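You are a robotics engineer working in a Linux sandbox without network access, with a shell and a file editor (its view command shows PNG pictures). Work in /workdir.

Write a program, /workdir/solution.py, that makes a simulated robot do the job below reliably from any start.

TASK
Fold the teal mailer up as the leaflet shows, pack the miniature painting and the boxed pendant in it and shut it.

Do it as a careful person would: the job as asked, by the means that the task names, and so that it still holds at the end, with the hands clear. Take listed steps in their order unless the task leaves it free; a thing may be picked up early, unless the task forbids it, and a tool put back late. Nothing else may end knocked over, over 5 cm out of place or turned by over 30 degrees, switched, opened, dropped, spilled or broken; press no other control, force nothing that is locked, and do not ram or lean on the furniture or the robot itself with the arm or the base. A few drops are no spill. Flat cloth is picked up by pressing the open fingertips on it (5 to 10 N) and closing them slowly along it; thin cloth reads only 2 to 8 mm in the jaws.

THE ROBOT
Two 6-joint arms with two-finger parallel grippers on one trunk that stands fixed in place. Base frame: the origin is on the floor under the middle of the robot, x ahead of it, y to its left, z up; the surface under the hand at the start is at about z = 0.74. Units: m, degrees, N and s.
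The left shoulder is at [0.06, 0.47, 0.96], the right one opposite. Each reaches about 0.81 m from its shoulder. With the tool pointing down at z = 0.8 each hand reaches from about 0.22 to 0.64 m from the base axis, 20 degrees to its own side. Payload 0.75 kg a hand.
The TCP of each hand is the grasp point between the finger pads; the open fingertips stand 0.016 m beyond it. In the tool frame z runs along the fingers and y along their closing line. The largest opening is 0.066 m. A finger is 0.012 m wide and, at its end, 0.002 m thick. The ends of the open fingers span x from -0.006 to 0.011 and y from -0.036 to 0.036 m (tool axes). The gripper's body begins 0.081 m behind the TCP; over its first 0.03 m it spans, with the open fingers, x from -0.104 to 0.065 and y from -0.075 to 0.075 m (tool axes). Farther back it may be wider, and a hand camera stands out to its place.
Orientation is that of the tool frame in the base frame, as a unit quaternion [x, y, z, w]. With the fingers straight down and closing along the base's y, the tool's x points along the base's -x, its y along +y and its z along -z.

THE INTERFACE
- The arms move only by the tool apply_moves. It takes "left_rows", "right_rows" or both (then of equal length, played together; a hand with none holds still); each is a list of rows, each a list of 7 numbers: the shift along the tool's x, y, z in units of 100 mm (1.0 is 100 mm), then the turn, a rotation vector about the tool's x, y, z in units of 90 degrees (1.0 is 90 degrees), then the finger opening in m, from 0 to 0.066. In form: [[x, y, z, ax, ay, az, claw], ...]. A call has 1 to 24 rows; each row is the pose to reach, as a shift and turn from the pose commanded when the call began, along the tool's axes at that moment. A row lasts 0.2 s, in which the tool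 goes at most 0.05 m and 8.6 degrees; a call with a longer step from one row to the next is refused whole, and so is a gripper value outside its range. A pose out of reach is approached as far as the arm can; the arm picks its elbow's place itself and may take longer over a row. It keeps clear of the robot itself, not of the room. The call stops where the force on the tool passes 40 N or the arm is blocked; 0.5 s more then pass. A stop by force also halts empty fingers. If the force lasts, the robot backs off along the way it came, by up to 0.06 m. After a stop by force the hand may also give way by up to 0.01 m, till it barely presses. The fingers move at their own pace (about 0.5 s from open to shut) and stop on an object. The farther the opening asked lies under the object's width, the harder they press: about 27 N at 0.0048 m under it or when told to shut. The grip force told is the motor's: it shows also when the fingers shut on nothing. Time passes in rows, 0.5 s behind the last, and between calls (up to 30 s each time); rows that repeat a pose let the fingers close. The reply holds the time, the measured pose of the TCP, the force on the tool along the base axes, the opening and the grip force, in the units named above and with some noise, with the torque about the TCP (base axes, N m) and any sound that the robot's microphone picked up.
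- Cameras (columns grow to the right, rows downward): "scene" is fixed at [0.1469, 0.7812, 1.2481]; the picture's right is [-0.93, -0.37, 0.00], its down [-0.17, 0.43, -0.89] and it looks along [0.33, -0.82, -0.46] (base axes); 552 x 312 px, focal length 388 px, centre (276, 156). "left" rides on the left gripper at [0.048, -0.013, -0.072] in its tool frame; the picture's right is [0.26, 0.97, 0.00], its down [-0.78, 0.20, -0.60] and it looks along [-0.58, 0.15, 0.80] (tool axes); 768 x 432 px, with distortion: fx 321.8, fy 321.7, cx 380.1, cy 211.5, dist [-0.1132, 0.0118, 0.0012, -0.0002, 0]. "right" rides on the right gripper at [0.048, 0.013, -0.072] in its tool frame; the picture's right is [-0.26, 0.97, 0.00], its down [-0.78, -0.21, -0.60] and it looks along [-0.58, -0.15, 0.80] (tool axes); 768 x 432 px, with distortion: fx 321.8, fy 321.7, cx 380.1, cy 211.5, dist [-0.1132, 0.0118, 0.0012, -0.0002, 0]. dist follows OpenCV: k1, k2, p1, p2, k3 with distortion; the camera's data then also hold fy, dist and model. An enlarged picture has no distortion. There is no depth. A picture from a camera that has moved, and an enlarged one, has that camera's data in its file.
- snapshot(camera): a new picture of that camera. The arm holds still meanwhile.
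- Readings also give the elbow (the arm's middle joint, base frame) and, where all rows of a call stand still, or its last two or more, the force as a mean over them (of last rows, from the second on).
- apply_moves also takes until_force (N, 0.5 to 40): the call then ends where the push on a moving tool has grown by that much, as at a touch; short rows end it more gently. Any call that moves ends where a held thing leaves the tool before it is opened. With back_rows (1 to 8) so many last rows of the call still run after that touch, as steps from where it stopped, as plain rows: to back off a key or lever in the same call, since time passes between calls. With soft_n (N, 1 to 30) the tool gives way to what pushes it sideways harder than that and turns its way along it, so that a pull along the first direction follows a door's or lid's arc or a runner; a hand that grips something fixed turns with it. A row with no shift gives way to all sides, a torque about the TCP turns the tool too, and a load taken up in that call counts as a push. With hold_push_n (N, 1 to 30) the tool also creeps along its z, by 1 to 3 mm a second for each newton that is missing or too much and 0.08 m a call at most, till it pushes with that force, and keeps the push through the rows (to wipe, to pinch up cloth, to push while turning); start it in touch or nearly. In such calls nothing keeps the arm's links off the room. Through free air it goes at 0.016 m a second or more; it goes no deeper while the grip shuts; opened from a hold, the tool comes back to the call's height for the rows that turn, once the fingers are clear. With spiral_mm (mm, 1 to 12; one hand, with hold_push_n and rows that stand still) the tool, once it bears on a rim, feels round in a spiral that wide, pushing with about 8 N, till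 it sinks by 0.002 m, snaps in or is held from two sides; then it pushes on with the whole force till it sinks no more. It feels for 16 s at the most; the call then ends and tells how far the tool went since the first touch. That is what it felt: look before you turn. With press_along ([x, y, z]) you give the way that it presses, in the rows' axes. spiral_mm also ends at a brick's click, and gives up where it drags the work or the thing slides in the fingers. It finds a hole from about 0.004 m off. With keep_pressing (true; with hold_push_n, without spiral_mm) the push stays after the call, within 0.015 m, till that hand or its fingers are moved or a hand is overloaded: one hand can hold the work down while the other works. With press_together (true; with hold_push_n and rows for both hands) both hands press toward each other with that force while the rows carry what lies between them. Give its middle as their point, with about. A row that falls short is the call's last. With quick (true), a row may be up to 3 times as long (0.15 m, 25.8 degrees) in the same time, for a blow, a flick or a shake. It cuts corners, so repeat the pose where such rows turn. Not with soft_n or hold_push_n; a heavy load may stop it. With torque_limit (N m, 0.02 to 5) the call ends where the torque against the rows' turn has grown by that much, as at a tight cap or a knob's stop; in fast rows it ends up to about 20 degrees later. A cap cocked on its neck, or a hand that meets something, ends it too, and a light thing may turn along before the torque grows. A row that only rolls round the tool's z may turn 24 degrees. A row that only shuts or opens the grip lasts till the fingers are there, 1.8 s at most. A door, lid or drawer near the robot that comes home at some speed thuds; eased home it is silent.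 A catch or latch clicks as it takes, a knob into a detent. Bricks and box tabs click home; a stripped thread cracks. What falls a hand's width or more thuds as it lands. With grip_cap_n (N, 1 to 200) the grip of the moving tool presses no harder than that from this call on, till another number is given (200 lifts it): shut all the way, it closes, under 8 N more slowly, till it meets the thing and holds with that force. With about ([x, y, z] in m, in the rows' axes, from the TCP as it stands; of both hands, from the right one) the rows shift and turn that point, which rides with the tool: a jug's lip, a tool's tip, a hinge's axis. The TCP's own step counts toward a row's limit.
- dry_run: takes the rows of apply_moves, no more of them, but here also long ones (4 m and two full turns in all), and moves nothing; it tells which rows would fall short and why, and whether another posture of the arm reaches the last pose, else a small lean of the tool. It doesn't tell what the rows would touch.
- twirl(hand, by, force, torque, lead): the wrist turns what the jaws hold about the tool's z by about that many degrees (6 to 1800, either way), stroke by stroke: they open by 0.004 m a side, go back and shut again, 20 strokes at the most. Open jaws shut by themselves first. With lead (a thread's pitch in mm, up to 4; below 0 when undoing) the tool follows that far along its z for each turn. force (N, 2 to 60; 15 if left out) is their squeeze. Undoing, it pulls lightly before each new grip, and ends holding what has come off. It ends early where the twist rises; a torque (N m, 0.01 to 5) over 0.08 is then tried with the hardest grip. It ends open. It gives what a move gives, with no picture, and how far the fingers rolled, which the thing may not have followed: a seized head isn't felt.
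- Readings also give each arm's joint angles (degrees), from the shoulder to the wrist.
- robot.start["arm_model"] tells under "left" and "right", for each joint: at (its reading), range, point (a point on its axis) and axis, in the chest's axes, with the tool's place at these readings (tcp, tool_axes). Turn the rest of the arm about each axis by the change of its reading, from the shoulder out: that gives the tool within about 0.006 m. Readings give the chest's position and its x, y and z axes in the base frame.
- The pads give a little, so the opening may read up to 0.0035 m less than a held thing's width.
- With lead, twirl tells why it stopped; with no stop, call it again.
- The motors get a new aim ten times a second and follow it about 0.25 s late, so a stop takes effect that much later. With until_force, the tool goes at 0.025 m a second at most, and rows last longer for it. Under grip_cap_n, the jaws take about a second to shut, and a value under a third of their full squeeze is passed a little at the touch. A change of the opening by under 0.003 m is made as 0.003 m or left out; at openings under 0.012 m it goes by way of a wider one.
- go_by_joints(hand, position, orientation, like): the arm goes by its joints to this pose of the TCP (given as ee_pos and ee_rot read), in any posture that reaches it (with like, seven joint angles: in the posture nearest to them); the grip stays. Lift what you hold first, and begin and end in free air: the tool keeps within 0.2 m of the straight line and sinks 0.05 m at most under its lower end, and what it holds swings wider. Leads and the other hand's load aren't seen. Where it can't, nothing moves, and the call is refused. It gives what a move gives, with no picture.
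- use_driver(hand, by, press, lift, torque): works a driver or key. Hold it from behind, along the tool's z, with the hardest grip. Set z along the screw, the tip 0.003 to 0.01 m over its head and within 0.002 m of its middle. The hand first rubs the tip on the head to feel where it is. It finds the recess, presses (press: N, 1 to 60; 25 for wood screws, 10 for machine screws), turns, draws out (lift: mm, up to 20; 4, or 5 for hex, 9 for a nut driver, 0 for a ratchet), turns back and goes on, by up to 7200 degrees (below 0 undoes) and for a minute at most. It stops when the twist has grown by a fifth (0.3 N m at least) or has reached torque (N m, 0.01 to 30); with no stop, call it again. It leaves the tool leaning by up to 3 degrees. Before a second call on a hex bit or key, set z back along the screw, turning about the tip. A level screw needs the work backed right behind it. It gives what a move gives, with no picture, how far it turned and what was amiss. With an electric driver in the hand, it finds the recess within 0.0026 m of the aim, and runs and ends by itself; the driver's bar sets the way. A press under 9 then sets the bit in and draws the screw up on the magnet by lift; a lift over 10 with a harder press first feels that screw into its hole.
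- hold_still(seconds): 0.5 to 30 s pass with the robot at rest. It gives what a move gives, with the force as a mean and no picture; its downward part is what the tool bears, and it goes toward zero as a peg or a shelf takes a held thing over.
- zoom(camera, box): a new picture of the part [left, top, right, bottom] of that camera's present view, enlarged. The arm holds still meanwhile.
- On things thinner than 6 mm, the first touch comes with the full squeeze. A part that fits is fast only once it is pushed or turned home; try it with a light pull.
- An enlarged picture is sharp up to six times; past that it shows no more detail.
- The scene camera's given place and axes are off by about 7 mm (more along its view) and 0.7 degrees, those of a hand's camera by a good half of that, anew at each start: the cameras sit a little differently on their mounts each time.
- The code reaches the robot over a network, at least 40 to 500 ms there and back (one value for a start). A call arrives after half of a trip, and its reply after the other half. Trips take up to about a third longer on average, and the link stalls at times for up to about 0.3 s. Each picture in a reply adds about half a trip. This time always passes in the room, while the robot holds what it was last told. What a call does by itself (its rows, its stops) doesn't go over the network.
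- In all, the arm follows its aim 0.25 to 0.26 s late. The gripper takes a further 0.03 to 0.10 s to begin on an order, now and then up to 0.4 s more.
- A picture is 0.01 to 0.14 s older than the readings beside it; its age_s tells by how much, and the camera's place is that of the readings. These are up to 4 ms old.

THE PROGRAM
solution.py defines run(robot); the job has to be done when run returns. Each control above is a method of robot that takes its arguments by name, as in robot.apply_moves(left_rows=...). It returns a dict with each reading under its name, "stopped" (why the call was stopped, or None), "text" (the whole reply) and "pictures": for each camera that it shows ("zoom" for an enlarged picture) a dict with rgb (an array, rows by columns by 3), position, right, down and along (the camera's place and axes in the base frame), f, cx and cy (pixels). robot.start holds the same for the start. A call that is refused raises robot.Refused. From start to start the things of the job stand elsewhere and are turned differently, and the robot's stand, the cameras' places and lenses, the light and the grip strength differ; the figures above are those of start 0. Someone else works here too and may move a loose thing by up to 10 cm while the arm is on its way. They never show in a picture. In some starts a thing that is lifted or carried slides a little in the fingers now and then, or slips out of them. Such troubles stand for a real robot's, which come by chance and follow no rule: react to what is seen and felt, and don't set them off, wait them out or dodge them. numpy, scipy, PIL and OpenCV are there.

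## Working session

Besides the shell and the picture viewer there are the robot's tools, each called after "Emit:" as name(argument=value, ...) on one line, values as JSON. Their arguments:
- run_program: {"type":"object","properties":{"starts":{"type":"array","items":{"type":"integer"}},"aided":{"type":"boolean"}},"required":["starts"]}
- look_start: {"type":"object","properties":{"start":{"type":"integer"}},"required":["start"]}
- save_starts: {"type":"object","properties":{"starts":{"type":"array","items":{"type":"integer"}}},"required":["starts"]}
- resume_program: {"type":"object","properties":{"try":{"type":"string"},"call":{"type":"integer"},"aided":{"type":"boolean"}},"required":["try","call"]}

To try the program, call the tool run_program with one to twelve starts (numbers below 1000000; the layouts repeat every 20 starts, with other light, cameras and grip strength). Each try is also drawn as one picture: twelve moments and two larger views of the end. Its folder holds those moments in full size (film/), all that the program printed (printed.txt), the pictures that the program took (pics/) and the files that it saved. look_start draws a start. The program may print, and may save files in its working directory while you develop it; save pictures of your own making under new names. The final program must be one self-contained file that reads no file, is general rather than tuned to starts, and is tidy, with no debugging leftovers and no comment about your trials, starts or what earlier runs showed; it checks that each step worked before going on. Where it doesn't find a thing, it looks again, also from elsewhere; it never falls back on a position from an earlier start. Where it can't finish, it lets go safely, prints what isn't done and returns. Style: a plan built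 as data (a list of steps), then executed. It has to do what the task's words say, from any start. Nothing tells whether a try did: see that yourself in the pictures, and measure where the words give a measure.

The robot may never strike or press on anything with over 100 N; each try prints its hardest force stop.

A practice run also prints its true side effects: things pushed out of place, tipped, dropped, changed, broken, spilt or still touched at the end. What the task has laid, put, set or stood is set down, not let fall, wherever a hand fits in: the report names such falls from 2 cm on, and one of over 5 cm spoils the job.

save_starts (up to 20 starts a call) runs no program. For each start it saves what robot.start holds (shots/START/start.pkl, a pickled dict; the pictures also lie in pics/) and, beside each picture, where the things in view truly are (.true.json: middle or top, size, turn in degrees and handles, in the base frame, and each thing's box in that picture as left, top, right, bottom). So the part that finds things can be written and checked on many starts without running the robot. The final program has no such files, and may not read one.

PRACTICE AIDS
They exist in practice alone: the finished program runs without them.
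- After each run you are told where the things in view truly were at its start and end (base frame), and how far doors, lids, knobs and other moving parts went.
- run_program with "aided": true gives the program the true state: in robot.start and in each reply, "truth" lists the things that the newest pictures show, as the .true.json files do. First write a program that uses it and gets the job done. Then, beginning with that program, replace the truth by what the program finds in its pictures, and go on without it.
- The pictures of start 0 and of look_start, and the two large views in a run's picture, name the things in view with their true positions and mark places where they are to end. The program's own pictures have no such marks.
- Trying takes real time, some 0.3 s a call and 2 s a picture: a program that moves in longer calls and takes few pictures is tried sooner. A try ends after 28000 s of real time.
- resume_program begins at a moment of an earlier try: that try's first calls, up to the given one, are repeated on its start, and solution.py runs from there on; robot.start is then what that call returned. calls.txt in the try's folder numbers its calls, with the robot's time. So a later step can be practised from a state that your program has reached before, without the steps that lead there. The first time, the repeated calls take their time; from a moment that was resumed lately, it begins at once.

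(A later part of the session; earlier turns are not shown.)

Emit:
run_program(starts=[22,23,25,7,28,30,12,15,16,37,18,19], aided=true)

```text
start 22: the program ran to its end; ended at 684 s after 305 calls; force stops 0; side effects: none; picture: runs/052_start22/film.png
truly, at the start (base frame, m): teal mailer middle [0.333, 0.111, 0.741], turned -152.0 degrees; miniature painting middle [0.349, 0.415, 0.748], turned -75.0 degrees; teal mailer inside top [0.335, 0.108, 0.743], turned -152.0 degrees; boxed pendant middle [0.291, -0.186, 0.749], turned -80.0 degrees; teal mailer right back ear middle [0.276, -0.009, 0.741], turned to 0.0 degrees (shut 90.0, open 0.0); teal mailer left front ear middle [0.391, 0.232, 0.741], turned to -0.0 degrees (shut 90.0, open 0.0); teal mailer right lid wing middle [0.322, -0.077, 0.741], turned to 0.0 degrees (shut 90.0, open 0.0); teal mailer right outer wall middle [0.229, 0.056, 0.741], turned to -0.0 degrees (shut 90.0, open 0.0); teal mailer back wall middle [0.372, 0.04, 0.741], turned to -0.0 degrees (shut 90.0, open 0.0); teal mailer right wall top middle [0.2, 0.041, 0.741], turned to -0.0 degrees (shut 90.0, open 0.0); teal mailer right inner wall middle [0.172, 0.026, 0.741], turned to -0.0 degrees (shut 90.0, open 0.0); teal mailer lid middle [0.409, -0.03, 0.741], turned to -0.0 degrees (shut 90.0, open 0.0); teal mailer front wall middle [0.296, 0.183, 0.741], turned to 0.0 degrees (shut 90.0, open 0.0); teal mailer left outer wall middle [0.438, 0.167, 0.741], turned to -0.0 degrees (shut 90.0, open 0.0); teal mailer left wall top middle [0.467, 0.182, 0.741], turned to -0.0 degrees (shut 90.0, open 0.0); teal mailer right front ear middle [0.201, 0.131, 0.741], turned to -0.0 degrees (shut 90.0, open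 0.0)
truly, at the end (base frame, m): teal mailer middle [0.342, 0.045, 0.742], turned -66.0 degrees; miniature painting middle [0.464, 0.329, 0.748], turned -91.0 degrees; teal mailer inside top [0.346, 0.047, 0.743], turned -66.0 degrees; boxed pendant middle [0.434, -0.26, 0.749], turned -90.0 degrees; teal mailer left wall top middle [0.28, 0.183, 0.742], turned to 0.8 degrees (shut 90.0, open 0.0); teal mailer left inner wall middle [0.267, 0.212, 0.742], turned to -0.1 degrees (shut 90.0, open 0.0); teal mailer left back ear middle [0.37, 0.176, 0.742], turned to 0.2 degrees (shut 90.0, open 0.0); teal mailer left outer wall middle [0.293, 0.153, 0.742], turned to 0.1 degrees (shut 90.0, open 0.0); teal mailer left front ear middle [0.246, 0.119, 0.769], turned to -8.2 degrees (shut 90.0, open 0.0); teal mailer right front ear middle [0.334, -0.076, 0.769], turned to -8.2 degrees (shut 90.0, open 0.0); teal mailer right inner wall middle [0.417, -0.121, 0.742], turned to -0.0 degrees (shut 90.0, open 0.0); teal mailer left lid wing middle [0.448, 0.201, 0.742], turned to -0.2 degrees (shut 90.0, open 0.0); teal mailer right wall top middle [0.404, -0.092, 0.742], turned to 0.7 degrees (shut 90.0, open 0.0); teal mailer right outer wall middle [0.391, -0.062, 0.742], turned to 0.1 degrees (shut 90.0, open 0.0); teal mailer front wall middle [0.293, 0.023, 0.771], turned to 85.1 degrees (shut 90.0, open 0.0); teal mailer back wall middle [0.416, 0.079, 0.742], turned to 0.8 degrees (shut 90.0, open 0.0)
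truly, parts that move: teal mailer right back ear turns from 90 (shut) to 0 (open) degrees: 0 at the start, -0.2 to 0.2 on the way, 0.1 at the end; teal mailer left front ear turns from 90 (shut) to 0 (open) degrees: -0 at the start, -20.4 to 0.2 on the way, -8.2 at the end; teal mailer right lid wing turns from 90 (shut) to 0 (open) degrees: 0 at the start, 0 to 0.3 on the way, 0.3 at the end; teal mailer right outer wall turns from 90 (shut) to 0 (open) degrees: -0 at the start, -0.1 to 0.2 on the way, 0.1 at the end; teal mailer back wall turns from 90 (shut) to 0 (open) degrees: -0 at the start, -0.1 to 14.3 on the way, 0.8 at the end; teal mailer right wall top turns from 90 (shut) to 0 (open) degrees: -0 at the start, -0 to 1 on the way, 0.7 at the end; teal mailer right inner wall turns from 90 (shut) to 0 (open) degrees: -0 at the start, -0 to -0 on the way, -0 at the end; teal mailer lid turns from 90 (shut) to 0 (open) degrees: -0 at the start, -1.4 to 12.6 on the way, -1.1 at the end
step 8, 683 s, real 801 s; lay the mailer straight x5 True | crease the back wall x5 False

start 23: the program ran to its end; ended at 1278 s after 683 calls; force stops 0; side effects: none; picture: runs/052_start23/film.png
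truly, at the start (base frame, m): teal mailer middle [0.352, 0.011, 0.741], turned -60.0 degrees; miniature painting middle [0.356, 0.311, 0.748], turned -101.0 degrees; teal mailer inside top [0.356, 0.013, 0.743], turned -60.0 degrees; boxed pendant middle [0.378, -0.273, 0.749], turned -114.0 degrees; teal mailer left back ear middle [0.369, 0.144, 0.741], turned to 0.0 degrees (shut 90.0, open 0.0); teal mailer left lid wing middle [0.444, 0.176, 0.741], turned to 0.0 degrees (shut 90.0, open 0.0); teal mailer right front ear middle [0.336, -0.121, 0.741], turned to -0.0 degrees (shut 90.0, open 0.0); teal mailer left wall top middle [0.278, 0.143, 0.741], turned to -0.0 degrees (shut 90.0, open 0.0); teal mailer left inner wall middle [0.262, 0.17, 0.741], turned to -0.0 degrees (shut 90.0, open 0.0); teal mailer left outer wall middle [0.294, 0.114, 0.741], turned to -0.0 degrees (shut 90.0, open 0.0); teal mailer right outer wall middle [0.411, -0.091, 0.741], turned to -0.0 degrees (shut 90.0, open 0.0); teal mailer right wall top middle [0.427, -0.12, 0.741], turned to -0.0 degrees (shut 90.0, open 0.0); teal mailer front wall middle [0.282, -0.028, 0.741], turned to 0.0 degrees (shut 90.0, open 0.0); teal mailer right inner wall middle [0.443, -0.148, 0.741], turned to -0.0 degrees (shut 90.0, open 0.0); teal mailer back wall middle [0.423, 0.051, 0.741], turned to -0.0 degrees (shut 90.0, open 0.0); teal mailer lid middle [0.492, 0.091, 0.741], turned to -0.0 degrees (shut 90.0, open 0.0)
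truly, at the end (base frame, m): teal mailer middle [0.359, 0.003, 0.741], turned -90.0 degrees; teal mailer left wall top middle [0.358, 0.088, 0.801], turned to 89.3 degrees (shut 90.0, open 0.0); teal mailer right wall top middle [0.359, -0.082, 0.801], turned to 89.7 degrees (shut 90.0, open 0.0); teal mailer left outer wall middle [0.358, 0.091, 0.771], turned to 89.5 degrees (shut 90.0, open 0.0); teal mailer right outer wall middle [0.359, -0.086, 0.771], turned to 89.5 degrees (shut 90.0, open 0.0); teal mailer left inner wall middle [0.358, 0.084, 0.772], turned to 90.0 degrees (shut 90.0, open 0.0); teal mailer right inner wall middle [0.359, -0.079, 0.772], turned to 89.6 degrees (shut 90.0, open 0.0); teal mailer left lid wing middle [0.36, 0.078, 0.777], turned to 95.1 degrees (shut 90.0, open 0.0); teal mailer right lid wing middle [0.36, -0.073, 0.777], turned to 94.0 degrees (shut 90.0, open 0.0); teal mailer lid middle [0.359, 0.003, 0.798], turned to 91.5 degrees (shut 90.0, open 0.0); teal mailer front wall middle [0.307, 0.003, 0.771], turned to 89.3 degrees (shut 90.0, open 0.0); teal mailer tuck flap middle [0.31, 0.003, 0.77], turned to 88.1 degrees (shut 90.0, open 0.0); teal mailer back wall middle [0.41, 0.003, 0.771], turned to 91.2 degrees (shut 90.0, open 0.0)
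truly, parts that move: teal mailer left back ear turns from 90 (shut) to 0 (open) degrees: 0 at the start, -8.6 to 159.8 on the way, 89.5 at the end; teal mailer left lid wing turns from 90 (shut) to 0 (open) degrees: 0 at the start, 0 to 172 on the way, 95.1 at the end; teal mailer right front ear turns from 90 (shut) to 0 (open) degrees: -0 at the start, -19.8 to 160.6 on the way, 89.4 at the end; teal mailer left wall top turns from 90 (shut) to 0 (open) degrees: -0 at the start, -0 to 92.4 on the way, 89.3 at the end; teal mailer left inner wall turns from 90 (shut) to 0 (open) degrees: -0 at the start, -0.1 to 113.4 on the way, 90 at the end; teal mailer left outer wall turns from 90 (shut) to 0 (open) degrees: -0 at the start, -0.1 to 90.9 on the way, 89.5 at the end; teal mailer right outer wall turns from 90 (shut) to 0 (open) degrees: -0 at the start, -0.1 to 90.4 on the way, 89.5 at the end; teal mailer right wall top turns from 90 (shut) to 0 (open) degrees: -0 at the start, -0 to 98.3 on the way, 89.7 at the end
step 32, 1277 s, real 1498 s; move the boxed pendant out of the way: the boxed pendant has been moved | move the boxed pendant out of the way x2 True

start 25: the program ran to its end; ended at 1223 s after 672 calls; force stops 0; side effects: none; picture: runs/052_start25/film.png
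truly, at the start (base frame, m): teal mailer middle [0.317, -0.062, 0.741], turned -113.0 degrees; miniature painting middle [0.298, 0.199, 0.748], turned -126.0 degrees; teal mailer inside top [0.321, -0.064, 0.743], turned -113.0 degrees; boxed pendant middle [0.282, -0.429, 0.749], turned -66.0 degrees; teal mailer left outer wall middle [0.364, 0.046, 0.741], turned to -0.0 degrees (shut 90.0, open 0.0); teal mailer left wall top middle [0.377, 0.077, 0.741], turned to -0.0 degrees (shut 90.0, open 0.0); teal mailer left front ear middle [0.286, 0.068, 0.741], turned to -0.0 degrees (shut 90.0, open 0.0); teal mailer left inner wall middle [0.389, 0.106, 0.741], turned to -0.0 degrees (shut 90.0, open 0.0); teal mailer left back ear middle [0.433, 0.005, 0.741], turned to 0.0 degrees (shut 90.0, open 0.0); teal mailer right lid wing middle [0.426, -0.216, 0.741], turned to 0.0 degrees (shut 90.0, open 0.0); teal mailer front wall middle [0.243, -0.03, 0.741], turned to 0.0 degrees (shut 90.0, open 0.0); teal mailer right back ear middle [0.348, -0.192, 0.741], turned to 0.0 degrees (shut 90.0, open 0.0); teal mailer back wall middle [0.392, -0.094, 0.741], turned to -0.0 degrees (shut 90.0, open 0.0); teal mailer left lid wing middle [0.503, -0.035, 0.741], turned to 0.0 degrees (shut 90.0, open 0.0); teal mailer right inner wall middle [0.245, -0.23, 0.741], turned to -0.0 degrees (shut 90.0, open 0.0); teal mailer right wall top middle [0.257, -0.201, 0.741], turned to -0.0 degrees (shut 90.0, open 0.0)
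truly, at the end (base frame, m): teal mailer middle [0.349, -0.006, 0.741], turned -92.0 degrees; teal mailer right wall top middle [0.346, -0.091, 0.8], turned to 90.8 degrees (shut 90.0, open 0.0); teal mailer left wall top middle [0.351, 0.08, 0.801], turned to 89.3 degrees (shut 90.0, open 0.0); teal mailer right outer wall middle [0.346, -0.094, 0.771], turned to 89.5 degrees (shut 90.0, open 0.0); teal mailer right inner wall middle [0.346, -0.087, 0.772], turned to 88.5 degrees (shut 90.0, open 0.0); teal mailer right lid wing middle [0.348, -0.081, 0.777], turned to 94.0 degrees (shut 90.0, open 0.0); teal mailer left outer wall middle [0.351, 0.083, 0.771], turned to 89.5 degrees (shut 90.0, open 0.0); teal mailer left inner wall middle [0.351, 0.076, 0.772], turned to 90.0 degrees (shut 90.0, open 0.0); teal mailer left lid wing middle [0.352, 0.07, 0.777], turned to 94.7 degrees (shut 90.0, open 0.0); teal mailer lid middle [0.349, -0.006, 0.798], turned to 91.5 degrees (shut 90.0, open 0.0); teal mailer front wall middle [0.297, -0.004, 0.771], turned to 89.3 degrees (shut 90.0, open 0.0); teal mailer tuck flap middle [0.3, -0.004, 0.77], turned to 88.1 degrees (shut 90.0, open 0.0); teal mailer back wall middle [0.4, -0.007, 0.771], turned to 91.2 degrees (shut 90.0, open 0.0); mailer leaflet middle [0.733, -0.085, 0.873], turned -79.0 degrees
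truly, parts that move: teal mailer left outer wall turns from 90 (shut) to 0 (open) degrees: -0 at the start, -0.1 to 90.9 on the way, 89.5 at the end; teal mailer left wall top turns from 90 (shut) to 0 (open) degrees: -0 at the start, -0 to 90.6 on the way, 89.3 at the end; teal mailer left front ear turns from 90 (shut) to 0 (open) degrees: -0 at the start, -14.6 to 159.3 on the way, 89.4 at the end; teal mailer left inner wall turns from 90 (shut) to 0 (open) degrees: -0 at the start, -0.1 to 112.1 on the way, 90 at the end; teal mailer left back ear turns from 90 (shut) to 0 (open) degrees: 0 at the start, -9.8 to 160.2 on the way, 89.5 at the end; teal mailer right lid wing turns from 90 (shut) to 0 (open) degrees: 0 at the start, -0.3 to 172 on the way, 94 at the end; teal mailer front wall turns from 90 (shut) to 0 (open) degrees: 0 at the start, 0 to 141.9 on the way, 89.3 at the end; teal mailer right back ear turns from 90 (shut) to 0 (open) degrees: 0 at the start, -4.4 to 154.5 on the way, 89.5 at the end
step 32, 1222 s, real 1428 s; move the boxed pendant out of the way: the boxed pendant has been moved | move the boxed pendant out of the way x2 True

start 7: the program ran to its end; ended at 1172 s after 653 calls; force stops 0; side effects: none; picture: runs/052_start7/film.png
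truly, at the start (base frame, m): teal mailer middle [0.408, 0.014, 0.741], turned -128.0 degrees; miniature painting middle [0.395, 0.228, 0.748], turned -114.0 degrees; teal mailer inside top [0.412, 0.012, 0.743], turned -128.0 degrees; boxed pendant middle [0.431, -0.381, 0.749], turned -100.0 degrees; teal mailer right back ear middle [0.405, -0.119, 0.741], turned to 0.0 degrees (shut 90.0, open 0.0); teal mailer right inner wall middle [0.296, -0.13, 0.741], turned to -0.0 degrees (shut 90.0, open 0.0); teal mailer right wall top middle [0.316, -0.105, 0.741], turned to -0.0 degrees (shut 90.0, open 0.0); teal mailer right lid wing middle [0.475, -0.162, 0.741], turned to 0.0 degrees (shut 90.0, open 0.0); teal mailer right outer wall middle [0.336, -0.079, 0.741], turned to -0.0 degrees (shut 90.0, open 0.0); teal mailer back wall middle [0.472, -0.036, 0.741], turned to -0.0 degrees (shut 90.0, open 0.0); teal mailer right front ear middle [0.28, -0.022, 0.741], turned to -0.0 degrees (shut 90.0, open 0.0); teal mailer lid middle [0.535, -0.084, 0.741], turned to -0.0 degrees (shut 90.0, open 0.0); teal mailer front wall middle [0.345, 0.064, 0.741], turned to 0.0 degrees (shut 90.0, open 0.0); teal mailer tuck flap middle [0.595, -0.131, 0.741], turned to -0.0 degrees (shut 90.0, open 0.0); teal mailer left front ear middle [0.412, 0.148, 0.741], turned to -0.0 degrees (shut 90.0, open 0.0); teal mailer left outer wall middle [0.481, 0.107, 0.741], turned to -0.0 degrees (shut 90.0, open 0.0)
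truly, at the end (base frame, m): teal mailer middle [0.358, -0.008, 0.741], turned -90.0 degrees; miniature painting middle [0.364, 0.036, 0.751], turned -93.0 degrees; teal mailer right wall top middle [0.358, -0.093, 0.8], turned to 91.5 degrees (shut 90.0, open 0.0); teal mailer left wall top middle [0.358, 0.077, 0.801], turned to 90.3 degrees (shut 90.0, open 0.0); teal mailer right lid wing middle [0.357, -0.083, 0.784], turned to 94.5 degrees (shut 90.0, open 0.0); teal mailer right outer wall middle [0.358, -0.097, 0.771], turned to 89.5 degrees (shut 90.0, open 0.0); teal mailer left outer wall middle [0.358, 0.08, 0.771], turned to 89.5 degrees (shut 90.0, open 0.0); teal mailer right inner wall middle [0.358, -0.09, 0.772], turned to 87.8 degrees (shut 90.0, open 0.0); teal mailer left front ear middle [0.328, 0.077, 0.77], turned to 89.4 degrees (shut 90.0, open 0.0); teal mailer left lid wing middle [0.357, 0.059, 0.786], turned to 117.1 degrees (shut 90.0, open 0.0); teal mailer lid middle [0.359, -0.008, 0.805], turned to 84.3 degrees (shut 90.0, open 0.0); teal mailer tuck flap middle [0.309, -0.008, 0.784], turned to 94.6 degrees (shut 90.0, open 0.0); teal mailer front wall middle [0.306, -0.008, 0.771], turned to 89.6 degrees (shut 90.0, open 0.0); teal mailer back wall middle [0.409, -0.008, 0.771], turned to 90.1 degrees (shut 90.0, open 0.0)
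truly, parts that move: teal mailer right back ear turns from 90 (shut) to 0 (open) degrees: 0 at the start, -4.6 to 156.5 on the way, 89.4 at the end; teal mailer right inner wall turns from 90 (shut) to 0 (open) degrees: -0 at the start, -0.1 to 110.6 on the way, 87.8 at the end; teal mailer right wall top turns from 90 (shut) to 0 (open) degrees: -0 at the start, -0 to 98.3 on the way, 91.5 at the end; teal mailer right lid wing turns from 90 (shut) to 0 (open) degrees: 0 at the start, 0 to 172 on the way, 94.5 at the end; teal mailer right outer wall turns from 90 (shut) to 0 (open) degrees: -0 at the start, -0.1 to 90.5 on the way, 89.5 at the end; teal mailer back wall turns from 90 (shut) to 0 (open) degrees: -0 at the start, -0 to 91.3 on the way, 90.1 at the end; teal mailer right front ear turns from 90 (shut) to 0 (open) degrees: -0 at the start, -18.5 to 156 on the way, 89.4 at the end; teal mailer lid turns from 90 (shut) to 0 (open) degrees: -0 at the start, -1.9 to 85.2 on the way, 84.3 at the end
step 32, 1171 s, real 1470 s; shut the lid x2 True

start 28: the program ran to its end; ended at 1150 s after 655 calls; force stops 0; side effects: none; picture: runs/052_start28/film.png
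truly, at the start (base frame, m): teal mailer middle [0.364, 0.039, 0.741], turned -42.0 degrees; miniature painting middle [0.34, 0.313, 0.748], turned -116.0 degrees; teal mailer inside top [0.367, 0.042, 0.743], turned -42.0 degrees; boxed pendant middle [0.35, -0.303, 0.749], turned -60.0 degrees; teal mailer left back ear middle [0.337, 0.17, 0.741], turned to 0.0 degrees (shut 90.0, open 0.0); teal mailer left lid wing middle [0.398, 0.225, 0.741], turned to 0.0 degrees (shut 90.0, open 0.0); teal mailer back wall middle [0.418, 0.1, 0.741], turned to -0.0 degrees (shut 90.0, open 0.0); teal mailer lid middle [0.471, 0.159, 0.741], turned to -0.0 degrees (shut 90.0, open 0.0); teal mailer left outer wall middle [0.276, 0.118, 0.741], turned to -0.0 degrees (shut 90.0, open 0.0); teal mailer left wall top middle [0.251, 0.14, 0.741], turned to -0.0 degrees (shut 90.0, open 0.0); teal mailer right front ear middle [0.391, -0.092, 0.741], turned to -0.0 degrees (shut 90.0, open 0.0); teal mailer tuck flap middle [0.521, 0.215, 0.741], turned to -0.0 degrees (shut 90.0, open 0.0); teal mailer left inner wall middle [0.228, 0.161, 0.741], turned to -0.0 degrees (shut 90.0, open 0.0); teal mailer front wall middle [0.31, -0.021, 0.741], turned to 0.0 degrees (shut 90.0, open 0.0); teal mailer right lid wing middle [0.544, 0.093, 0.741], turned to 0.0 degrees (shut 90.0, open 0.0); teal mailer right outer wall middle [0.452, -0.039, 0.741], turned to -0.0 degrees (shut 90.0, open 0.0)
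truly, at the end (base frame, m): teal mailer middle [0.349, -0.005, 0.741], turned -89.0 degrees; miniature painting middle [0.358, 0.044, 0.751], turned -95.0 degrees; teal mailer right wall top middle [0.351, -0.09, 0.801], turned to 90.1 degrees (shut 90.0, open 0.0); teal mailer left wall top middle [0.347, 0.08, 0.801], turned to 89.0 degrees (shut 90.0, open 0.0); teal mailer right lid wing middle [0.349, -0.081, 0.789], turned to 94.1 degrees (shut 90.0, open 0.0); teal mailer left lid wing middle [0.345, 0.07, 0.789], turned to 96.2 degrees (shut 90.0, open 0.0); teal mailer right outer wall middle [0.351, -0.094, 0.771], turned to 89.5 degrees (shut 90.0, open 0.0); teal mailer left outer wall middle [0.347, 0.083, 0.771], turned to 89.5 degrees (shut 90.0, open 0.0); teal mailer lid middle [0.351, -0.005, 0.81], turned to 78.8 degrees (shut 90.0, open 0.0); teal mailer tuck flap middle [0.302, -0.006, 0.793], turned to 98.6 degrees (shut 90.0, open 0.0); teal mailer front wall middle [0.298, -0.006, 0.771], turned to 89.4 degrees (shut 90.0, open 0.0); teal mailer back wall middle [0.401, -0.004, 0.771], turned to 90.4 degrees (shut 90.0, open 0.0)
truly, parts that move: teal mailer left back ear turns from 90 (shut) to 0 (open) degrees: 0 at the start, -9.9 to 155.4 on the way, 89.4 at the end; teal mailer left lid wing turns from 90 (shut) to 0 (open) degrees: 0 at the start, 0 to 172 on the way, 96.2 at the end; teal mailer back wall turns from 90 (shut) to 0 (open) degrees: -0 at the start, -0 to 91.3 on the way, 90.4 at the end; teal mailer lid turns from 90 (shut) to 0 (open) degrees: -0 at the start, -1.8 to 80.4 on the way, 78.8 at the end; teal mailer left outer wall turns from 90 (shut) to 0 (open) degrees: -0 at the start, -0.1 to 90.9 on the way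, 89.5 at the end; teal mailer left wall top turns from 90 (shut) to 0 (open) degrees: -0 at the start, -0 to 91.4 on the way, 89 at the end; teal mailer right front ear turns from 90 (shut) to 0 (open) degrees: -0 at the start, -13.8 to 156.8 on the way, 89.4 at the end; teal mailer tuck flap turns from 90 (shut) to 0 (open) degrees: -0 at the start, -0 to 126.7 on the way, 98.6 at the end
step 32, 1149 s, real 1396 s;

start 30: the program ran to its end; ended at 1372 s after 782 calls; force stops 0; side effects: none; picture: runs/052_start30/film.png
truly, at the start (base frame, m): teal mailer middle [0.296, -0.008, 0.741], turned -97.0 degrees; miniature painting middle [0.332, 0.334, 0.748], turned -101.0 degrees; teal mailer inside top [0.3, -0.009, 0.743], turned -97.0 degrees; boxed pendant middle [0.293, -0.285, 0.749], turned -85.0 degrees; teal mailer left wall top middle [0.314, 0.142, 0.741], turned to -0.0 degrees (shut 90.0, open 0.0); teal mailer left outer wall middle [0.31, 0.109, 0.741], turned to -0.0 degrees (shut 90.0, open 0.0); teal mailer left inner wall middle [0.317, 0.173, 0.741], turned to -0.0 degrees (shut 90.0, open 0.0); teal mailer left back ear middle [0.387, 0.089, 0.741], turned to 0.0 degrees (shut 90.0, open 0.0); teal mailer left front ear middle [0.229, 0.108, 0.741], turned to -0.0 degrees (shut 90.0, open 0.0); teal mailer right outer wall middle [0.282, -0.125, 0.741], turned to -0.0 degrees (shut 90.0, open 0.0); teal mailer right wall top middle [0.278, -0.158, 0.741], turned to -0.0 degrees (shut 90.0, open 0.0); teal mailer right front ear middle [0.204, -0.105, 0.741], turned to -0.0 degrees (shut 90.0, open 0.0); teal mailer right inner wall middle [0.274, -0.19, 0.741], turned to -0.0 degrees (shut 90.0, open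 0.0); teal mailer left lid wing middle [0.467, 0.07, 0.741], turned to 0.0 degrees (shut 90.0, open 0.0); teal mailer back wall middle [0.376, -0.018, 0.741], turned to -0.0 degrees (shut 90.0, open 0.0); teal mailer right back ear middle [0.362, -0.124, 0.741], turned to 0.0 degrees (shut 90.0, open 0.0)
truly, at the end (base frame, m): teal mailer middle [0.37, -0.007, 0.741], turned -88.0 degrees; miniature painting middle [0.369, 0.024, 0.751], turned -86.0 degrees; teal mailer inside top [0.374, -0.007, 0.743], turned -88.0 degrees; boxed pendant middle [0.423, -0.262, 0.749], turned -90.0 degrees; teal mailer right lid wing middle [0.401, -0.082, 0.85], turned to 94.3 degrees (shut 90.0, open 0.0); teal mailer left lid wing middle [0.396, 0.069, 0.85], turned to 94.4 degrees (shut 90.0, open 0.0); teal mailer right wall top middle [0.373, -0.092, 0.8], turned to 90.7 degrees (shut 90.0, open 0.0); teal mailer left wall top middle [0.367, 0.078, 0.801], turned to 90.4 degrees (shut 90.0, open 0.0); teal mailer right outer wall middle [0.373, -0.096, 0.771], turned to 89.5 degrees (shut 90.0, open 0.0); teal mailer right inner wall middle [0.373, -0.089, 0.772], turned to 88.6 degrees (shut 90.0, open 0.0); teal mailer left outer wall middle [0.366, 0.081, 0.771], turned to 89.5 degrees (shut 90.0, open 0.0); teal mailer left inner wall middle [0.367, 0.074, 0.772], turned to 88.9 degrees (shut 90.0, open 0.0); teal mailer right back ear middle [0.402, -0.091, 0.77], turned to 89.4 degrees (shut 90.0, open 0.0); teal mailer left back ear middle [0.396, 0.079, 0.77], turned to 89.4 degrees (shut 90.0, open 0.0); teal mailer tuck flap middle [0.417, -0.005, 0.926], turned to 0.0 degrees (shut 90.0, open 0.0); teal mailer lid middle [0.42, -0.005, 0.85], turned to 2.4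 degrees (shut 90.0, open 0.0)
truly, parts that move: teal mailer left wall top turns from 90 (shut) to 0 (open) degrees: -0 at the start, -0 to 91.6 on the way, 90.4 at the end; teal mailer left outer wall turns from 90 (shut) to 0 (open) degrees: -0 at the start, -0.1 to 90.9 on the way, 89.5 at the end; teal mailer left inner wall turns from 90 (shut) to 0 (open) degrees: -0 at the start, -0.1 to 109.3 on the way, 88.9 at the end; teal mailer left back ear turns from 90 (shut) to 0 (open) degrees: 0 at the start, -1.7 to 155.8 on the way, 89.4 at the end; teal mailer left front ear turns from 90 (shut) to 0 (open) degrees: -0 at the start, -19.3 to 163.4 on the way, 89.4 at the end; teal mailer right outer wall turns from 90 (shut) to 0 (open) degrees: -0 at the start, -0.1 to 90.5 on the way, 89.5 at the end; teal mailer right wall top turns from 90 (shut) to 0 (open) degrees: -0 at the start, -0 to 98.2 on the way, 90.7 at the end; teal mailer right front ear turns from 90 (shut) to 0 (open) degrees: -0 at the start, -19.3 to 161.2 on the way, 89.4 at the end
step 29, 1372 s, real 1673 s; fold the right front ear in x3 True | pack the miniature painting: the miniature painting cannot be found | pack the miniature painting: the miniature painting cannot be found | pack the miniature painting: the miniature painting cannot be found | pack the miniature painting: the miniature painting cannot be found | pack the miniature painting: the miniature painting cannot be found | pack the miniature painting: the miniature painting cannot be found | pack the miniature painting: the miniature painting cannot be found

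start 12: the program ran to its end; ended at 1345 s after 698 calls; force stops 0; side effects: none; picture: runs/052_start12/film.png
truly, at the start (base frame, m): teal mailer middle [0.339, -0.051, 0.741], turned -74.0 degrees; miniature painting middle [0.37, 0.269, 0.748], turned -58.0 degrees; teal mailer inside top [0.343, -0.05, 0.743], turned -74.0 degrees; boxed pendant middle [0.374, -0.337, 0.749], turned -118.0 degrees; teal mailer left wall top middle [0.298, 0.094, 0.741], turned to -0.0 degrees (shut 90.0, open 0.0); teal mailer left outer wall middle [0.307, 0.063, 0.741], turned to -0.0 degrees (shut 90.0, open 0.0); teal mailer left back ear middle [0.386, 0.074, 0.741], turned to 0.0 degrees (shut 90.0, open 0.0); teal mailer left inner wall middle [0.289, 0.125, 0.741], turned to -0.0 degrees (shut 90.0, open 0.0); teal mailer left front ear middle [0.233, 0.031, 0.741], turned to -0.0 degrees (shut 90.0, open 0.0); teal mailer left lid wing middle [0.466, 0.088, 0.741], turned to 0.0 degrees (shut 90.0, open 0.0); teal mailer back wall middle [0.417, -0.029, 0.741], turned to -0.0 degrees (shut 90.0, open 0.0); teal mailer lid middle [0.493, -0.007, 0.741], turned to -0.0 degrees (shut 90.0, open 0.0); teal mailer front wall middle [0.261, -0.073, 0.741], turned to 0.0 degrees (shut 90.0, open 0.0); teal mailer right inner wall middle [0.389, -0.227, 0.741], turned to -0.0 degrees (shut 90.0, open 0.0); teal mailer right wall top middle [0.38, -0.196, 0.741], turned to -0.0 degrees (shut 90.0, open 0.0); teal mailer right front ear middle [0.292, -0.176, 0.741], turned to -0.0 degrees (shut 90.0, open 0.0)
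truly, at the end (base frame, m): teal mailer middle [0.368, -0.002, 0.741], turned -91.0 degrees; miniature painting middle [0.37, 0.028, 0.751], turned -91.0 degrees; teal mailer inside top [0.372, -0.002, 0.743], turned -91.0 degrees; boxed pendant middle [0.45, -0.297, 0.749], turned -89.0 degrees; teal mailer right lid wing middle [0.398, -0.078, 0.851], turned to 95.0 degrees (shut 90.0, open 0.0); teal mailer left lid wing middle [0.401, 0.072, 0.851], turned to 95.7 degrees (shut 90.0, open 0.0); teal mailer right wall top middle [0.366, -0.087, 0.8], turned to 92.0 degrees (shut 90.0, open 0.0); teal mailer left wall top middle [0.37, 0.083, 0.8], turned to 91.7 degrees (shut 90.0, open 0.0); teal mailer right front ear middle [0.337, -0.086, 0.77], turned to 89.4 degrees (shut 90.0, open 0.0); teal mailer right outer wall middle [0.366, -0.09, 0.771], turned to 89.5 degrees (shut 90.0, open 0.0); teal mailer right inner wall middle [0.366, -0.083, 0.772], turned to 87.3 degrees (shut 90.0, open 0.0); teal mailer left outer wall middle [0.37, 0.087, 0.771], turned to 89.5 degrees (shut 90.0, open 0.0); teal mailer left inner wall middle [0.37, 0.079, 0.772], turned to 87.6 degrees (shut 90.0, open 0.0); teal mailer right back ear middle [0.395, -0.088, 0.77], turned to 89.4 degrees (shut 90.0, open 0.0); teal mailer left back ear middle [0.399, 0.082, 0.77], turned to 89.4 degrees (shut 90.0, open 0.0); teal mailer tuck flap middle [0.423, -0.003, 0.926], turned to 0.0 degrees (shut 90.0, open 0.0)
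truly, parts that move: teal mailer left wall top turns from 90 (shut) to 0 (open) degrees: -0 at the start, -0 to 94.6 on the way, 91.7 at the end; teal mailer left outer wall turns from 90 (shut) to 0 (open) degrees: -0 at the start, -0.1 to 91 on the way, 89.5 at the end; teal mailer left back ear turns from 90 (shut) to 0 (open) degrees: 0 at the start, -9.8 to 160 on the way, 89.4 at the end; teal mailer left inner wall turns from 90 (shut) to 0 (open) degrees: -0 at the start, -0 to 109.6 on the way, 87.6 at the end; teal mailer left front ear turns from 90 (shut) to 0 (open) degrees: -0 at the start, -19.4 to 158.9 on the way, 89.4 at the end; teal mailer left lid wing turns from 90 (shut) to 0 (open) degrees: 0 at the start, 0 to 172 on the way, 95.7 at the end; teal mailer back wall turns from 90 (shut) to 0 (open) degrees: -0 at the start, -0 to 91.3 on the way, 89.5 at the end; teal mailer lid turns from 90 (shut) to 0 (open) degrees: -0 at the start, -2.1 to 14.6 on the way, -1 at the end
step 29, 1345 s, real 1546 s; pack the miniature painting: the miniature painting cannot be found | pack the miniature painting: the miniature painting cannot be found | pack the miniature painting: the miniature painting cannot be found | pack the miniature painting: the miniature painting cannot be found | pack the miniature painting: the miniature painting cannot be found | pack the miniature painting: the miniature painting cannot be found | pack the miniature painting: the miniature painting cannot be found | pack the miniature painting x1 False

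start 15: the program ran to its end; ended at 1377 s after 649 calls; force stops 0; side effects: none; picture: runs/052_start15/film.png
truly, at the start (base frame, m): teal mailer middle [0.371, 0.002, 0.741], turned -114.0 degrees; miniature painting middle [0.406, 0.273, 0.748], turned -76.0 degrees; teal mailer inside top [0.374, 0.0, 0.743], turned -114.0 degrees; boxed pendant middle [0.386, -0.361, 0.749], turned -99.0 degrees; teal mailer right inner wall middle [0.295, -0.165, 0.741], turned to -0.0 degrees (shut 90.0, open 0.0); teal mailer right wall top middle [0.309, -0.136, 0.741], turned to -0.0 degrees (shut 90.0, open 0.0); teal mailer right back ear middle [0.399, -0.129, 0.741], turned to 0.0 degrees (shut 90.0, open 0.0); teal mailer right outer wall middle [0.322, -0.106, 0.741], turned to -0.0 degrees (shut 90.0, open 0.0); teal mailer right lid wing middle [0.476, -0.154, 0.741], turned to 0.0 degrees (shut 90.0, open 0.0); teal mailer front wall middle [0.297, 0.035, 0.741], turned to 0.0 degrees (shut 90.0, open 0.0); teal mailer left front ear middle [0.343, 0.132, 0.741], turned to -0.0 degrees (shut 90.0, open 0.0); teal mailer right front ear middle [0.254, -0.063, 0.741], turned to -0.0 degrees (shut 90.0, open 0.0); teal mailer back wall middle [0.445, -0.032, 0.741], turned to -0.0 degrees (shut 90.0, open 0.0); teal mailer left outer wall middle [0.419, 0.109, 0.741], turned to -0.0 degrees (shut 90.0, open 0.0); teal mailer lid middle [0.517, -0.064, 0.741], turned to -0.0 degrees (shut 90.0, open 0.0); teal mailer left wall top middle [0.433, 0.139, 0.741], turned to -0.0 degrees (shut 90.0, open 0.0)
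truly, at the end (base frame, m): teal mailer middle [0.367, -0.009, 0.741], turned -91.0 degrees; miniature painting middle [0.373, 0.019, 0.751], turned -90.0 degrees; boxed pendant middle [0.386, -0.361, 0.749], turned -99.0 degrees; teal mailer right lid wing middle [0.398, -0.084, 0.851], turned to 95.1 degrees (shut 90.0, open 0.0); teal mailer right wall top middle [0.366, -0.094, 0.8], turned to 91.1 degrees (shut 90.0, open 0.0); teal mailer left lid wing middle [0.401, 0.066, 0.851], turned to 95.8 degrees (shut 90.0, open 0.0); teal mailer left wall top middle [0.369, 0.077, 0.8], turned to 90.7 degrees (shut 90.0, open 0.0); teal mailer right outer wall middle [0.366, -0.097, 0.771], turned to 89.5 degrees (shut 90.0, open 0.0); teal mailer right inner wall middle [0.366, -0.09, 0.772], turned to 88.2 degrees (shut 90.0, open 0.0); teal mailer right back ear middle [0.395, -0.094, 0.77], turned to 89.4 degrees (shut 90.0, open 0.0); teal mailer left outer wall middle [0.369, 0.08, 0.771], turned to 89.5 degrees (shut 90.0, open 0.0); teal mailer left inner wall middle [0.369, 0.073, 0.772], turned to 88.6 degrees (shut 90.0, open 0.0); teal mailer left back ear middle [0.398, 0.076, 0.77], turned to 89.4 degrees (shut 90.0, open 0.0); teal mailer tuck flap middle [0.422, -0.01, 0.926], turned to 0.0 degrees (shut 90.0, open 0.0); teal mailer lid middle [0.421, -0.01, 0.85], turned to -1.0 degrees (shut 90.0, open 0.0); teal mailer front wall middle [0.316, -0.008, 0.771], turned to 89.6 degrees (shut 90.0, open 0.0)
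truly, parts that move: teal mailer right inner wall turns from 90 (shut) to 0 (open) degrees: -0 at the start, -0.1 to 109.3 on the way, 88.2 at the end; teal mailer right wall top turns from 90 (shut) to 0 (open) degrees: -0 at the start, -0 to 98.3 on the way, 91.1 at the end; teal mailer right back ear turns from 90 (shut) to 0 (open) degrees: 0 at the start, -1.1 to 158.2 on the way, 89.4 at the end; teal mailer right outer wall turns from 90 (shut) to 0 (open) degrees: -0 at the start, -0.1 to 90.5 on the way, 89.5 at the end; teal mailer right lid wing turns from 90 (shut) to 0 (open) degrees: 0 at the start, -0.1 to 172 on the way, 95.1 at the end; teal mailer front wall turns from 90 (shut) to 0 (open) degrees: 0 at the start, 0 to 144.6 on the way, 89.6 at the end; teal mailer left front ear turns from 90 (shut) to 0 (open) degrees: -0 at the start, -22.8 to 162.1 on the way, 89.4 at the end; teal mailer right front ear turns from 90 (shut) to 0 (open) degrees: -0 at the start, -22.8 to 155.7 on the way, 89.4 at the end
step 29, 1375 s, real 1643 s; fold the left front ear in x2 True | pack the miniature painting: the miniature painting cannot be found | pack the miniature painting: the miniature painting cannot be found | pack the miniature painting: the miniature painting is not under the hand | pack the miniature painting: the miniature painting cannot be found | pack the miniature painting: the miniature painting is not under the hand | pack the miniature painting: the miniature painting is not under the hand | pack the miniature painting x4 False

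start 16: the program ran to its end; ended at 1393 s after 751 calls; force stops 0; side effects: none; picture: runs/052_start16/film.png
truly, at the start (base frame, m): teal mailer middle [0.339, -0.044, 0.741], turned -128.0 degrees; miniature painting middle [0.355, 0.323, 0.748], turned -122.0 degrees; teal mailer inside top [0.342, -0.046, 0.743], turned -128.0 degrees; boxed pendant middle [0.34, -0.306, 0.749], turned -120.0 degrees; teal mailer left inner wall middle [0.452, 0.1, 0.741], turned to -0.0 degrees (shut 90.0, open 0.0); teal mailer left front ear middle [0.343, 0.09, 0.741], turned to -0.0 degrees (shut 90.0, open 0.0); teal mailer left wall top middle [0.432, 0.075, 0.741], turned to -0.0 degrees (shut 90.0, open 0.0); teal mailer left outer wall middle [0.412, 0.049, 0.741], turned to -0.0 degrees (shut 90.0, open 0.0); teal mailer left back ear middle [0.468, -0.008, 0.741], turned to 0.0 degrees (shut 90.0, open 0.0); teal mailer front wall middle [0.276, 0.006, 0.741], turned to 0.0 degrees (shut 90.0, open 0.0); teal mailer right back ear middle [0.336, -0.178, 0.741], turned to 0.0 degrees (shut 90.0, open 0.0); teal mailer right outer wall middle [0.267, -0.137, 0.741], turned to -0.0 degrees (shut 90.0, open 0.0); teal mailer right wall top middle [0.246, -0.163, 0.741], turned to -0.0 degrees (shut 90.0, open 0.0); teal mailer right inner wall middle [0.227, -0.188, 0.741], turned to -0.0 degrees (shut 90.0, open 0.0); teal mailer back wall middle [0.403, -0.094, 0.741], turned to -0.0 degrees (shut 90.0, open 0.0); teal mailer right lid wing middle [0.405, -0.22, 0.741], turned to 0.0 degrees (shut 90.0, open 0.0)
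truly, at the end (base frame, m): teal mailer left wall top middle [0.343, 0.091, 0.801], turned to 89.0 degrees (shut 90.0, open 0.0); teal mailer right wall top middle [0.344, -0.079, 0.801], turned to 89.6 degrees (shut 90.0, open 0.0); teal mailer left outer wall middle [0.343, 0.095, 0.771], turned to 89.5 degrees (shut 90.0, open 0.0); teal mailer left inner wall middle [0.343, 0.087, 0.772], turned to 90.3 degrees (shut 90.0, open 0.0); teal mailer left lid wing middle [0.344, 0.082, 0.777], turned to 93.5 degrees (shut 90.0, open 0.0); teal mailer right outer wall middle [0.344, -0.083, 0.771], turned to 89.5 degrees (shut 90.0, open 0.0); teal mailer right inner wall middle [0.344, -0.075, 0.772], turned to 89.7 degrees (shut 90.0, open 0.0); teal mailer right lid wing middle [0.345, -0.069, 0.777], turned to 94.1 degrees (shut 90.0, open 0.0); teal mailer lid middle [0.344, 0.006, 0.798], turned to 91.4 degrees (shut 90.0, open 0.0); teal mailer front wall middle [0.292, 0.006, 0.771], turned to 89.3 degrees (shut 90.0, open 0.0); teal mailer tuck flap middle [0.295, 0.006, 0.77], turned to 88.1 degrees (shut 90.0, open 0.0); teal mailer back wall middle [0.395, 0.006, 0.771], turned to 91.2 degrees (shut 90.0, open 0.0); mailer leaflet middle [0.74, 0.051, 0.873], turned -89.0 degrees
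truly, parts that move: teal mailer left inner wall turns from 90 (shut) to 0 (open) degrees: -0 at the start, -0.1 to 109.1 on the way, 90.3 at the end; teal mailer left front ear turns from 90 (shut) to 0 (open) degrees: -0 at the start, -17.5 to 158.1 on the way, 89.4 at the end; teal mailer left wall top turns from 90 (shut) to 0 (open) degrees: -0 at the start, -0 to 92.2 on the way, 89 at the end; teal mailer left outer wall turns from 90 (shut) to 0 (open) degrees: -0 at the start, -0.1 to 90.8 on the way, 89.5 at the end; teal mailer left back ear turns from 90 (shut) to 0 (open) degrees: 0 at the start, -1.2 to 155.5 on the way, 89.5 at the end; teal mailer front wall turns from 90 (shut) to 0 (open) degrees: 0 at the start, 0 to 142.7 on the way, 89.3 at the end; teal mailer right back ear turns from 90 (shut) to 0 (open) degrees: 0 at the start, -9.9 to 152.8 on the way, 89.5 at the end; teal mailer right outer wall turns from 90 (shut) to 0 (open) degrees: -0 at the start, -0.1 to 90.4 on the way, 89.5 at the end
step 32, 1392 s, real 1663 s; pack the boxed pendant: the boxed pendant slipped out of the fingers | pack the boxed pendant x2 True | shut the lid x4 True

start 37: the program ran to its end; ended at 1309 s after 600 calls; force stops 2, the hardest at 40 N; side effects: none; picture: runs/052_start37/film.png
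truly, at the start (base frame, m): teal mailer middle [0.462, 0.16, 0.741], turned -57.0 degrees; miniature painting middle [0.513, 0.411, 0.748], turned -79.0 degrees; teal mailer inside top [0.465, 0.162, 0.743], turned -57.0 degrees; boxed pendant middle [0.481, -0.19, 0.749], turned -57.0 degrees; teal mailer left inner wall middle [0.361, 0.313, 0.741], turned to -0.0 degrees (shut 90.0, open 0.0); teal mailer left wall top middle [0.379, 0.286, 0.741], turned to -0.0 degrees (shut 90.0, open 0.0); teal mailer left back ear middle [0.469, 0.294, 0.741], turned to 0.0 degrees (shut 90.0, open 0.0); teal mailer left outer wall middle [0.397, 0.259, 0.741], turned to -0.0 degrees (shut 90.0, open 0.0); teal mailer left lid wing middle [0.541, 0.331, 0.741], turned to 0.0 degrees (shut 90.0, open 0.0); teal mailer left front ear middle [0.336, 0.206, 0.741], turned to -0.0 degrees (shut 90.0, open 0.0); teal mailer right front ear middle [0.454, 0.027, 0.741], turned to -0.0 degrees (shut 90.0, open 0.0); teal mailer front wall middle [0.394, 0.116, 0.741], turned to 0.0 degrees (shut 90.0, open 0.0); teal mailer back wall middle [0.529, 0.205, 0.741], turned to -0.0 degrees (shut 90.0, open 0.0); teal mailer lid middle [0.596, 0.249, 0.741], turned to -0.0 degrees (shut 90.0, open 0.0); teal mailer right outer wall middle [0.526, 0.062, 0.741], turned to -0.0 degrees (shut 90.0, open 0.0); teal mailer tuck flap middle [0.659, 0.29, 0.741], turned to -0.0 degrees (shut 90.0, open 0.0)
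truly, at the end (base frame, m): teal mailer middle [0.367, 0.027, 0.741], turned -86.0 degrees; miniature painting middle [0.454, 0.383, 0.748], turned -89.0 degrees; boxed pendant middle [0.435, -0.256, 0.749], turned -90.0 degrees; teal mailer left wall top middle [0.358, 0.151, 0.792], turned to 36.0 degrees (shut 90.0, open 0.0); teal mailer left inner wall middle [0.36, 0.123, 0.801], turned to 79.2 degrees (shut 90.0, open 0.0); teal mailer left lid wing middle [0.426, 0.13, 0.85], turned to 0.8 degrees (shut 90.0, open 0.0); teal mailer left outer wall middle [0.359, 0.133, 0.765], turned to 51.9 degrees (shut 90.0, open 0.0); teal mailer left front ear middle [0.33, 0.109, 0.771], turned to 89.5 degrees (shut 90.0, open 0.0); teal mailer left back ear middle [0.395, 0.115, 0.773], turned to 86.2 degrees (shut 90.0, open 0.0); teal mailer right inner wall middle [0.379, -0.156, 0.742], turned to -0.1 degrees (shut 90.0, open 0.0); teal mailer right lid wing middle [0.44, -0.067, 0.85], turned to -0.0 degrees (shut 90.0, open 0.0); teal mailer right wall top middle [0.377, -0.124, 0.742], turned to 0.3 degrees (shut 90.0, open 0.0); teal mailer right front ear middle [0.341, -0.059, 0.771], turned to 92.1 degrees (shut 90.0, open 0.0); teal mailer right outer wall middle [0.375, -0.091, 0.742], turned to 0.3 degrees (shut 90.0, open 0.0); teal mailer tuck flap middle [0.441, 0.032, 0.925], turned to -0.0 degrees (shut 90.0, open 0.0); teal mailer lid middle [0.433, 0.031, 0.849], turned to 3.6 degrees (shut 90.0, open 0.0)
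truly, parts that move: teal mailer left inner wall turns from 90 (shut) to 0 (open) degrees: -0 at the start, -0.1 to 135.7 on the way, 79.2 at the end; teal mailer left wall top turns from 90 (shut) to 0 (open) degrees: -0 at the start, -0 to 67.4 on the way, 36 at the end; teal mailer left back ear turns from 90 (shut) to 0 (open) degrees: 0 at the start, -10.3 to 157 on the way, 86.2 at the end; teal mailer left outer wall turns from 90 (shut) to 0 (open) degrees: -0 at the start, -0.1 to 90.7 on the way, 51.9 at the end; teal mailer left lid wing turns from 90 (shut) to 0 (open) degrees: 0 at the start, 0 to 13.2 on the way, 0.8 at the end; teal mailer left front ear turns from 90 (shut) to 0 (open) degrees: -0 at the start, -27.2 to 167 on the way, 89.5 at the end; teal mailer right front ear turns from 90 (shut) to 0 (open) degrees: -0 at the start, -26.1 to 157.8 on the way, 92.1 at the end; teal mailer front wall turns from 90 (shut) to 0 (open) degrees: 0 at the start, -0.3 to 145.8 on the way, 85.7 at the end
step 22, 1308 s, real 1540 s; fold the left front ear in: stopped in row 2 (left hand): the force on the tool passed its limit at 40 N (the  | fold the left front ear in x5 True | roll the left side in: stopped in row 3 (left hand): the force on the tool passed its limit at 40 N (the readi | roll the left side in x6 False

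start 18: the program ran to its end; ended at 1370 s after 732 calls; force stops 0; side effects: none; picture: runs/052_start18/film.png
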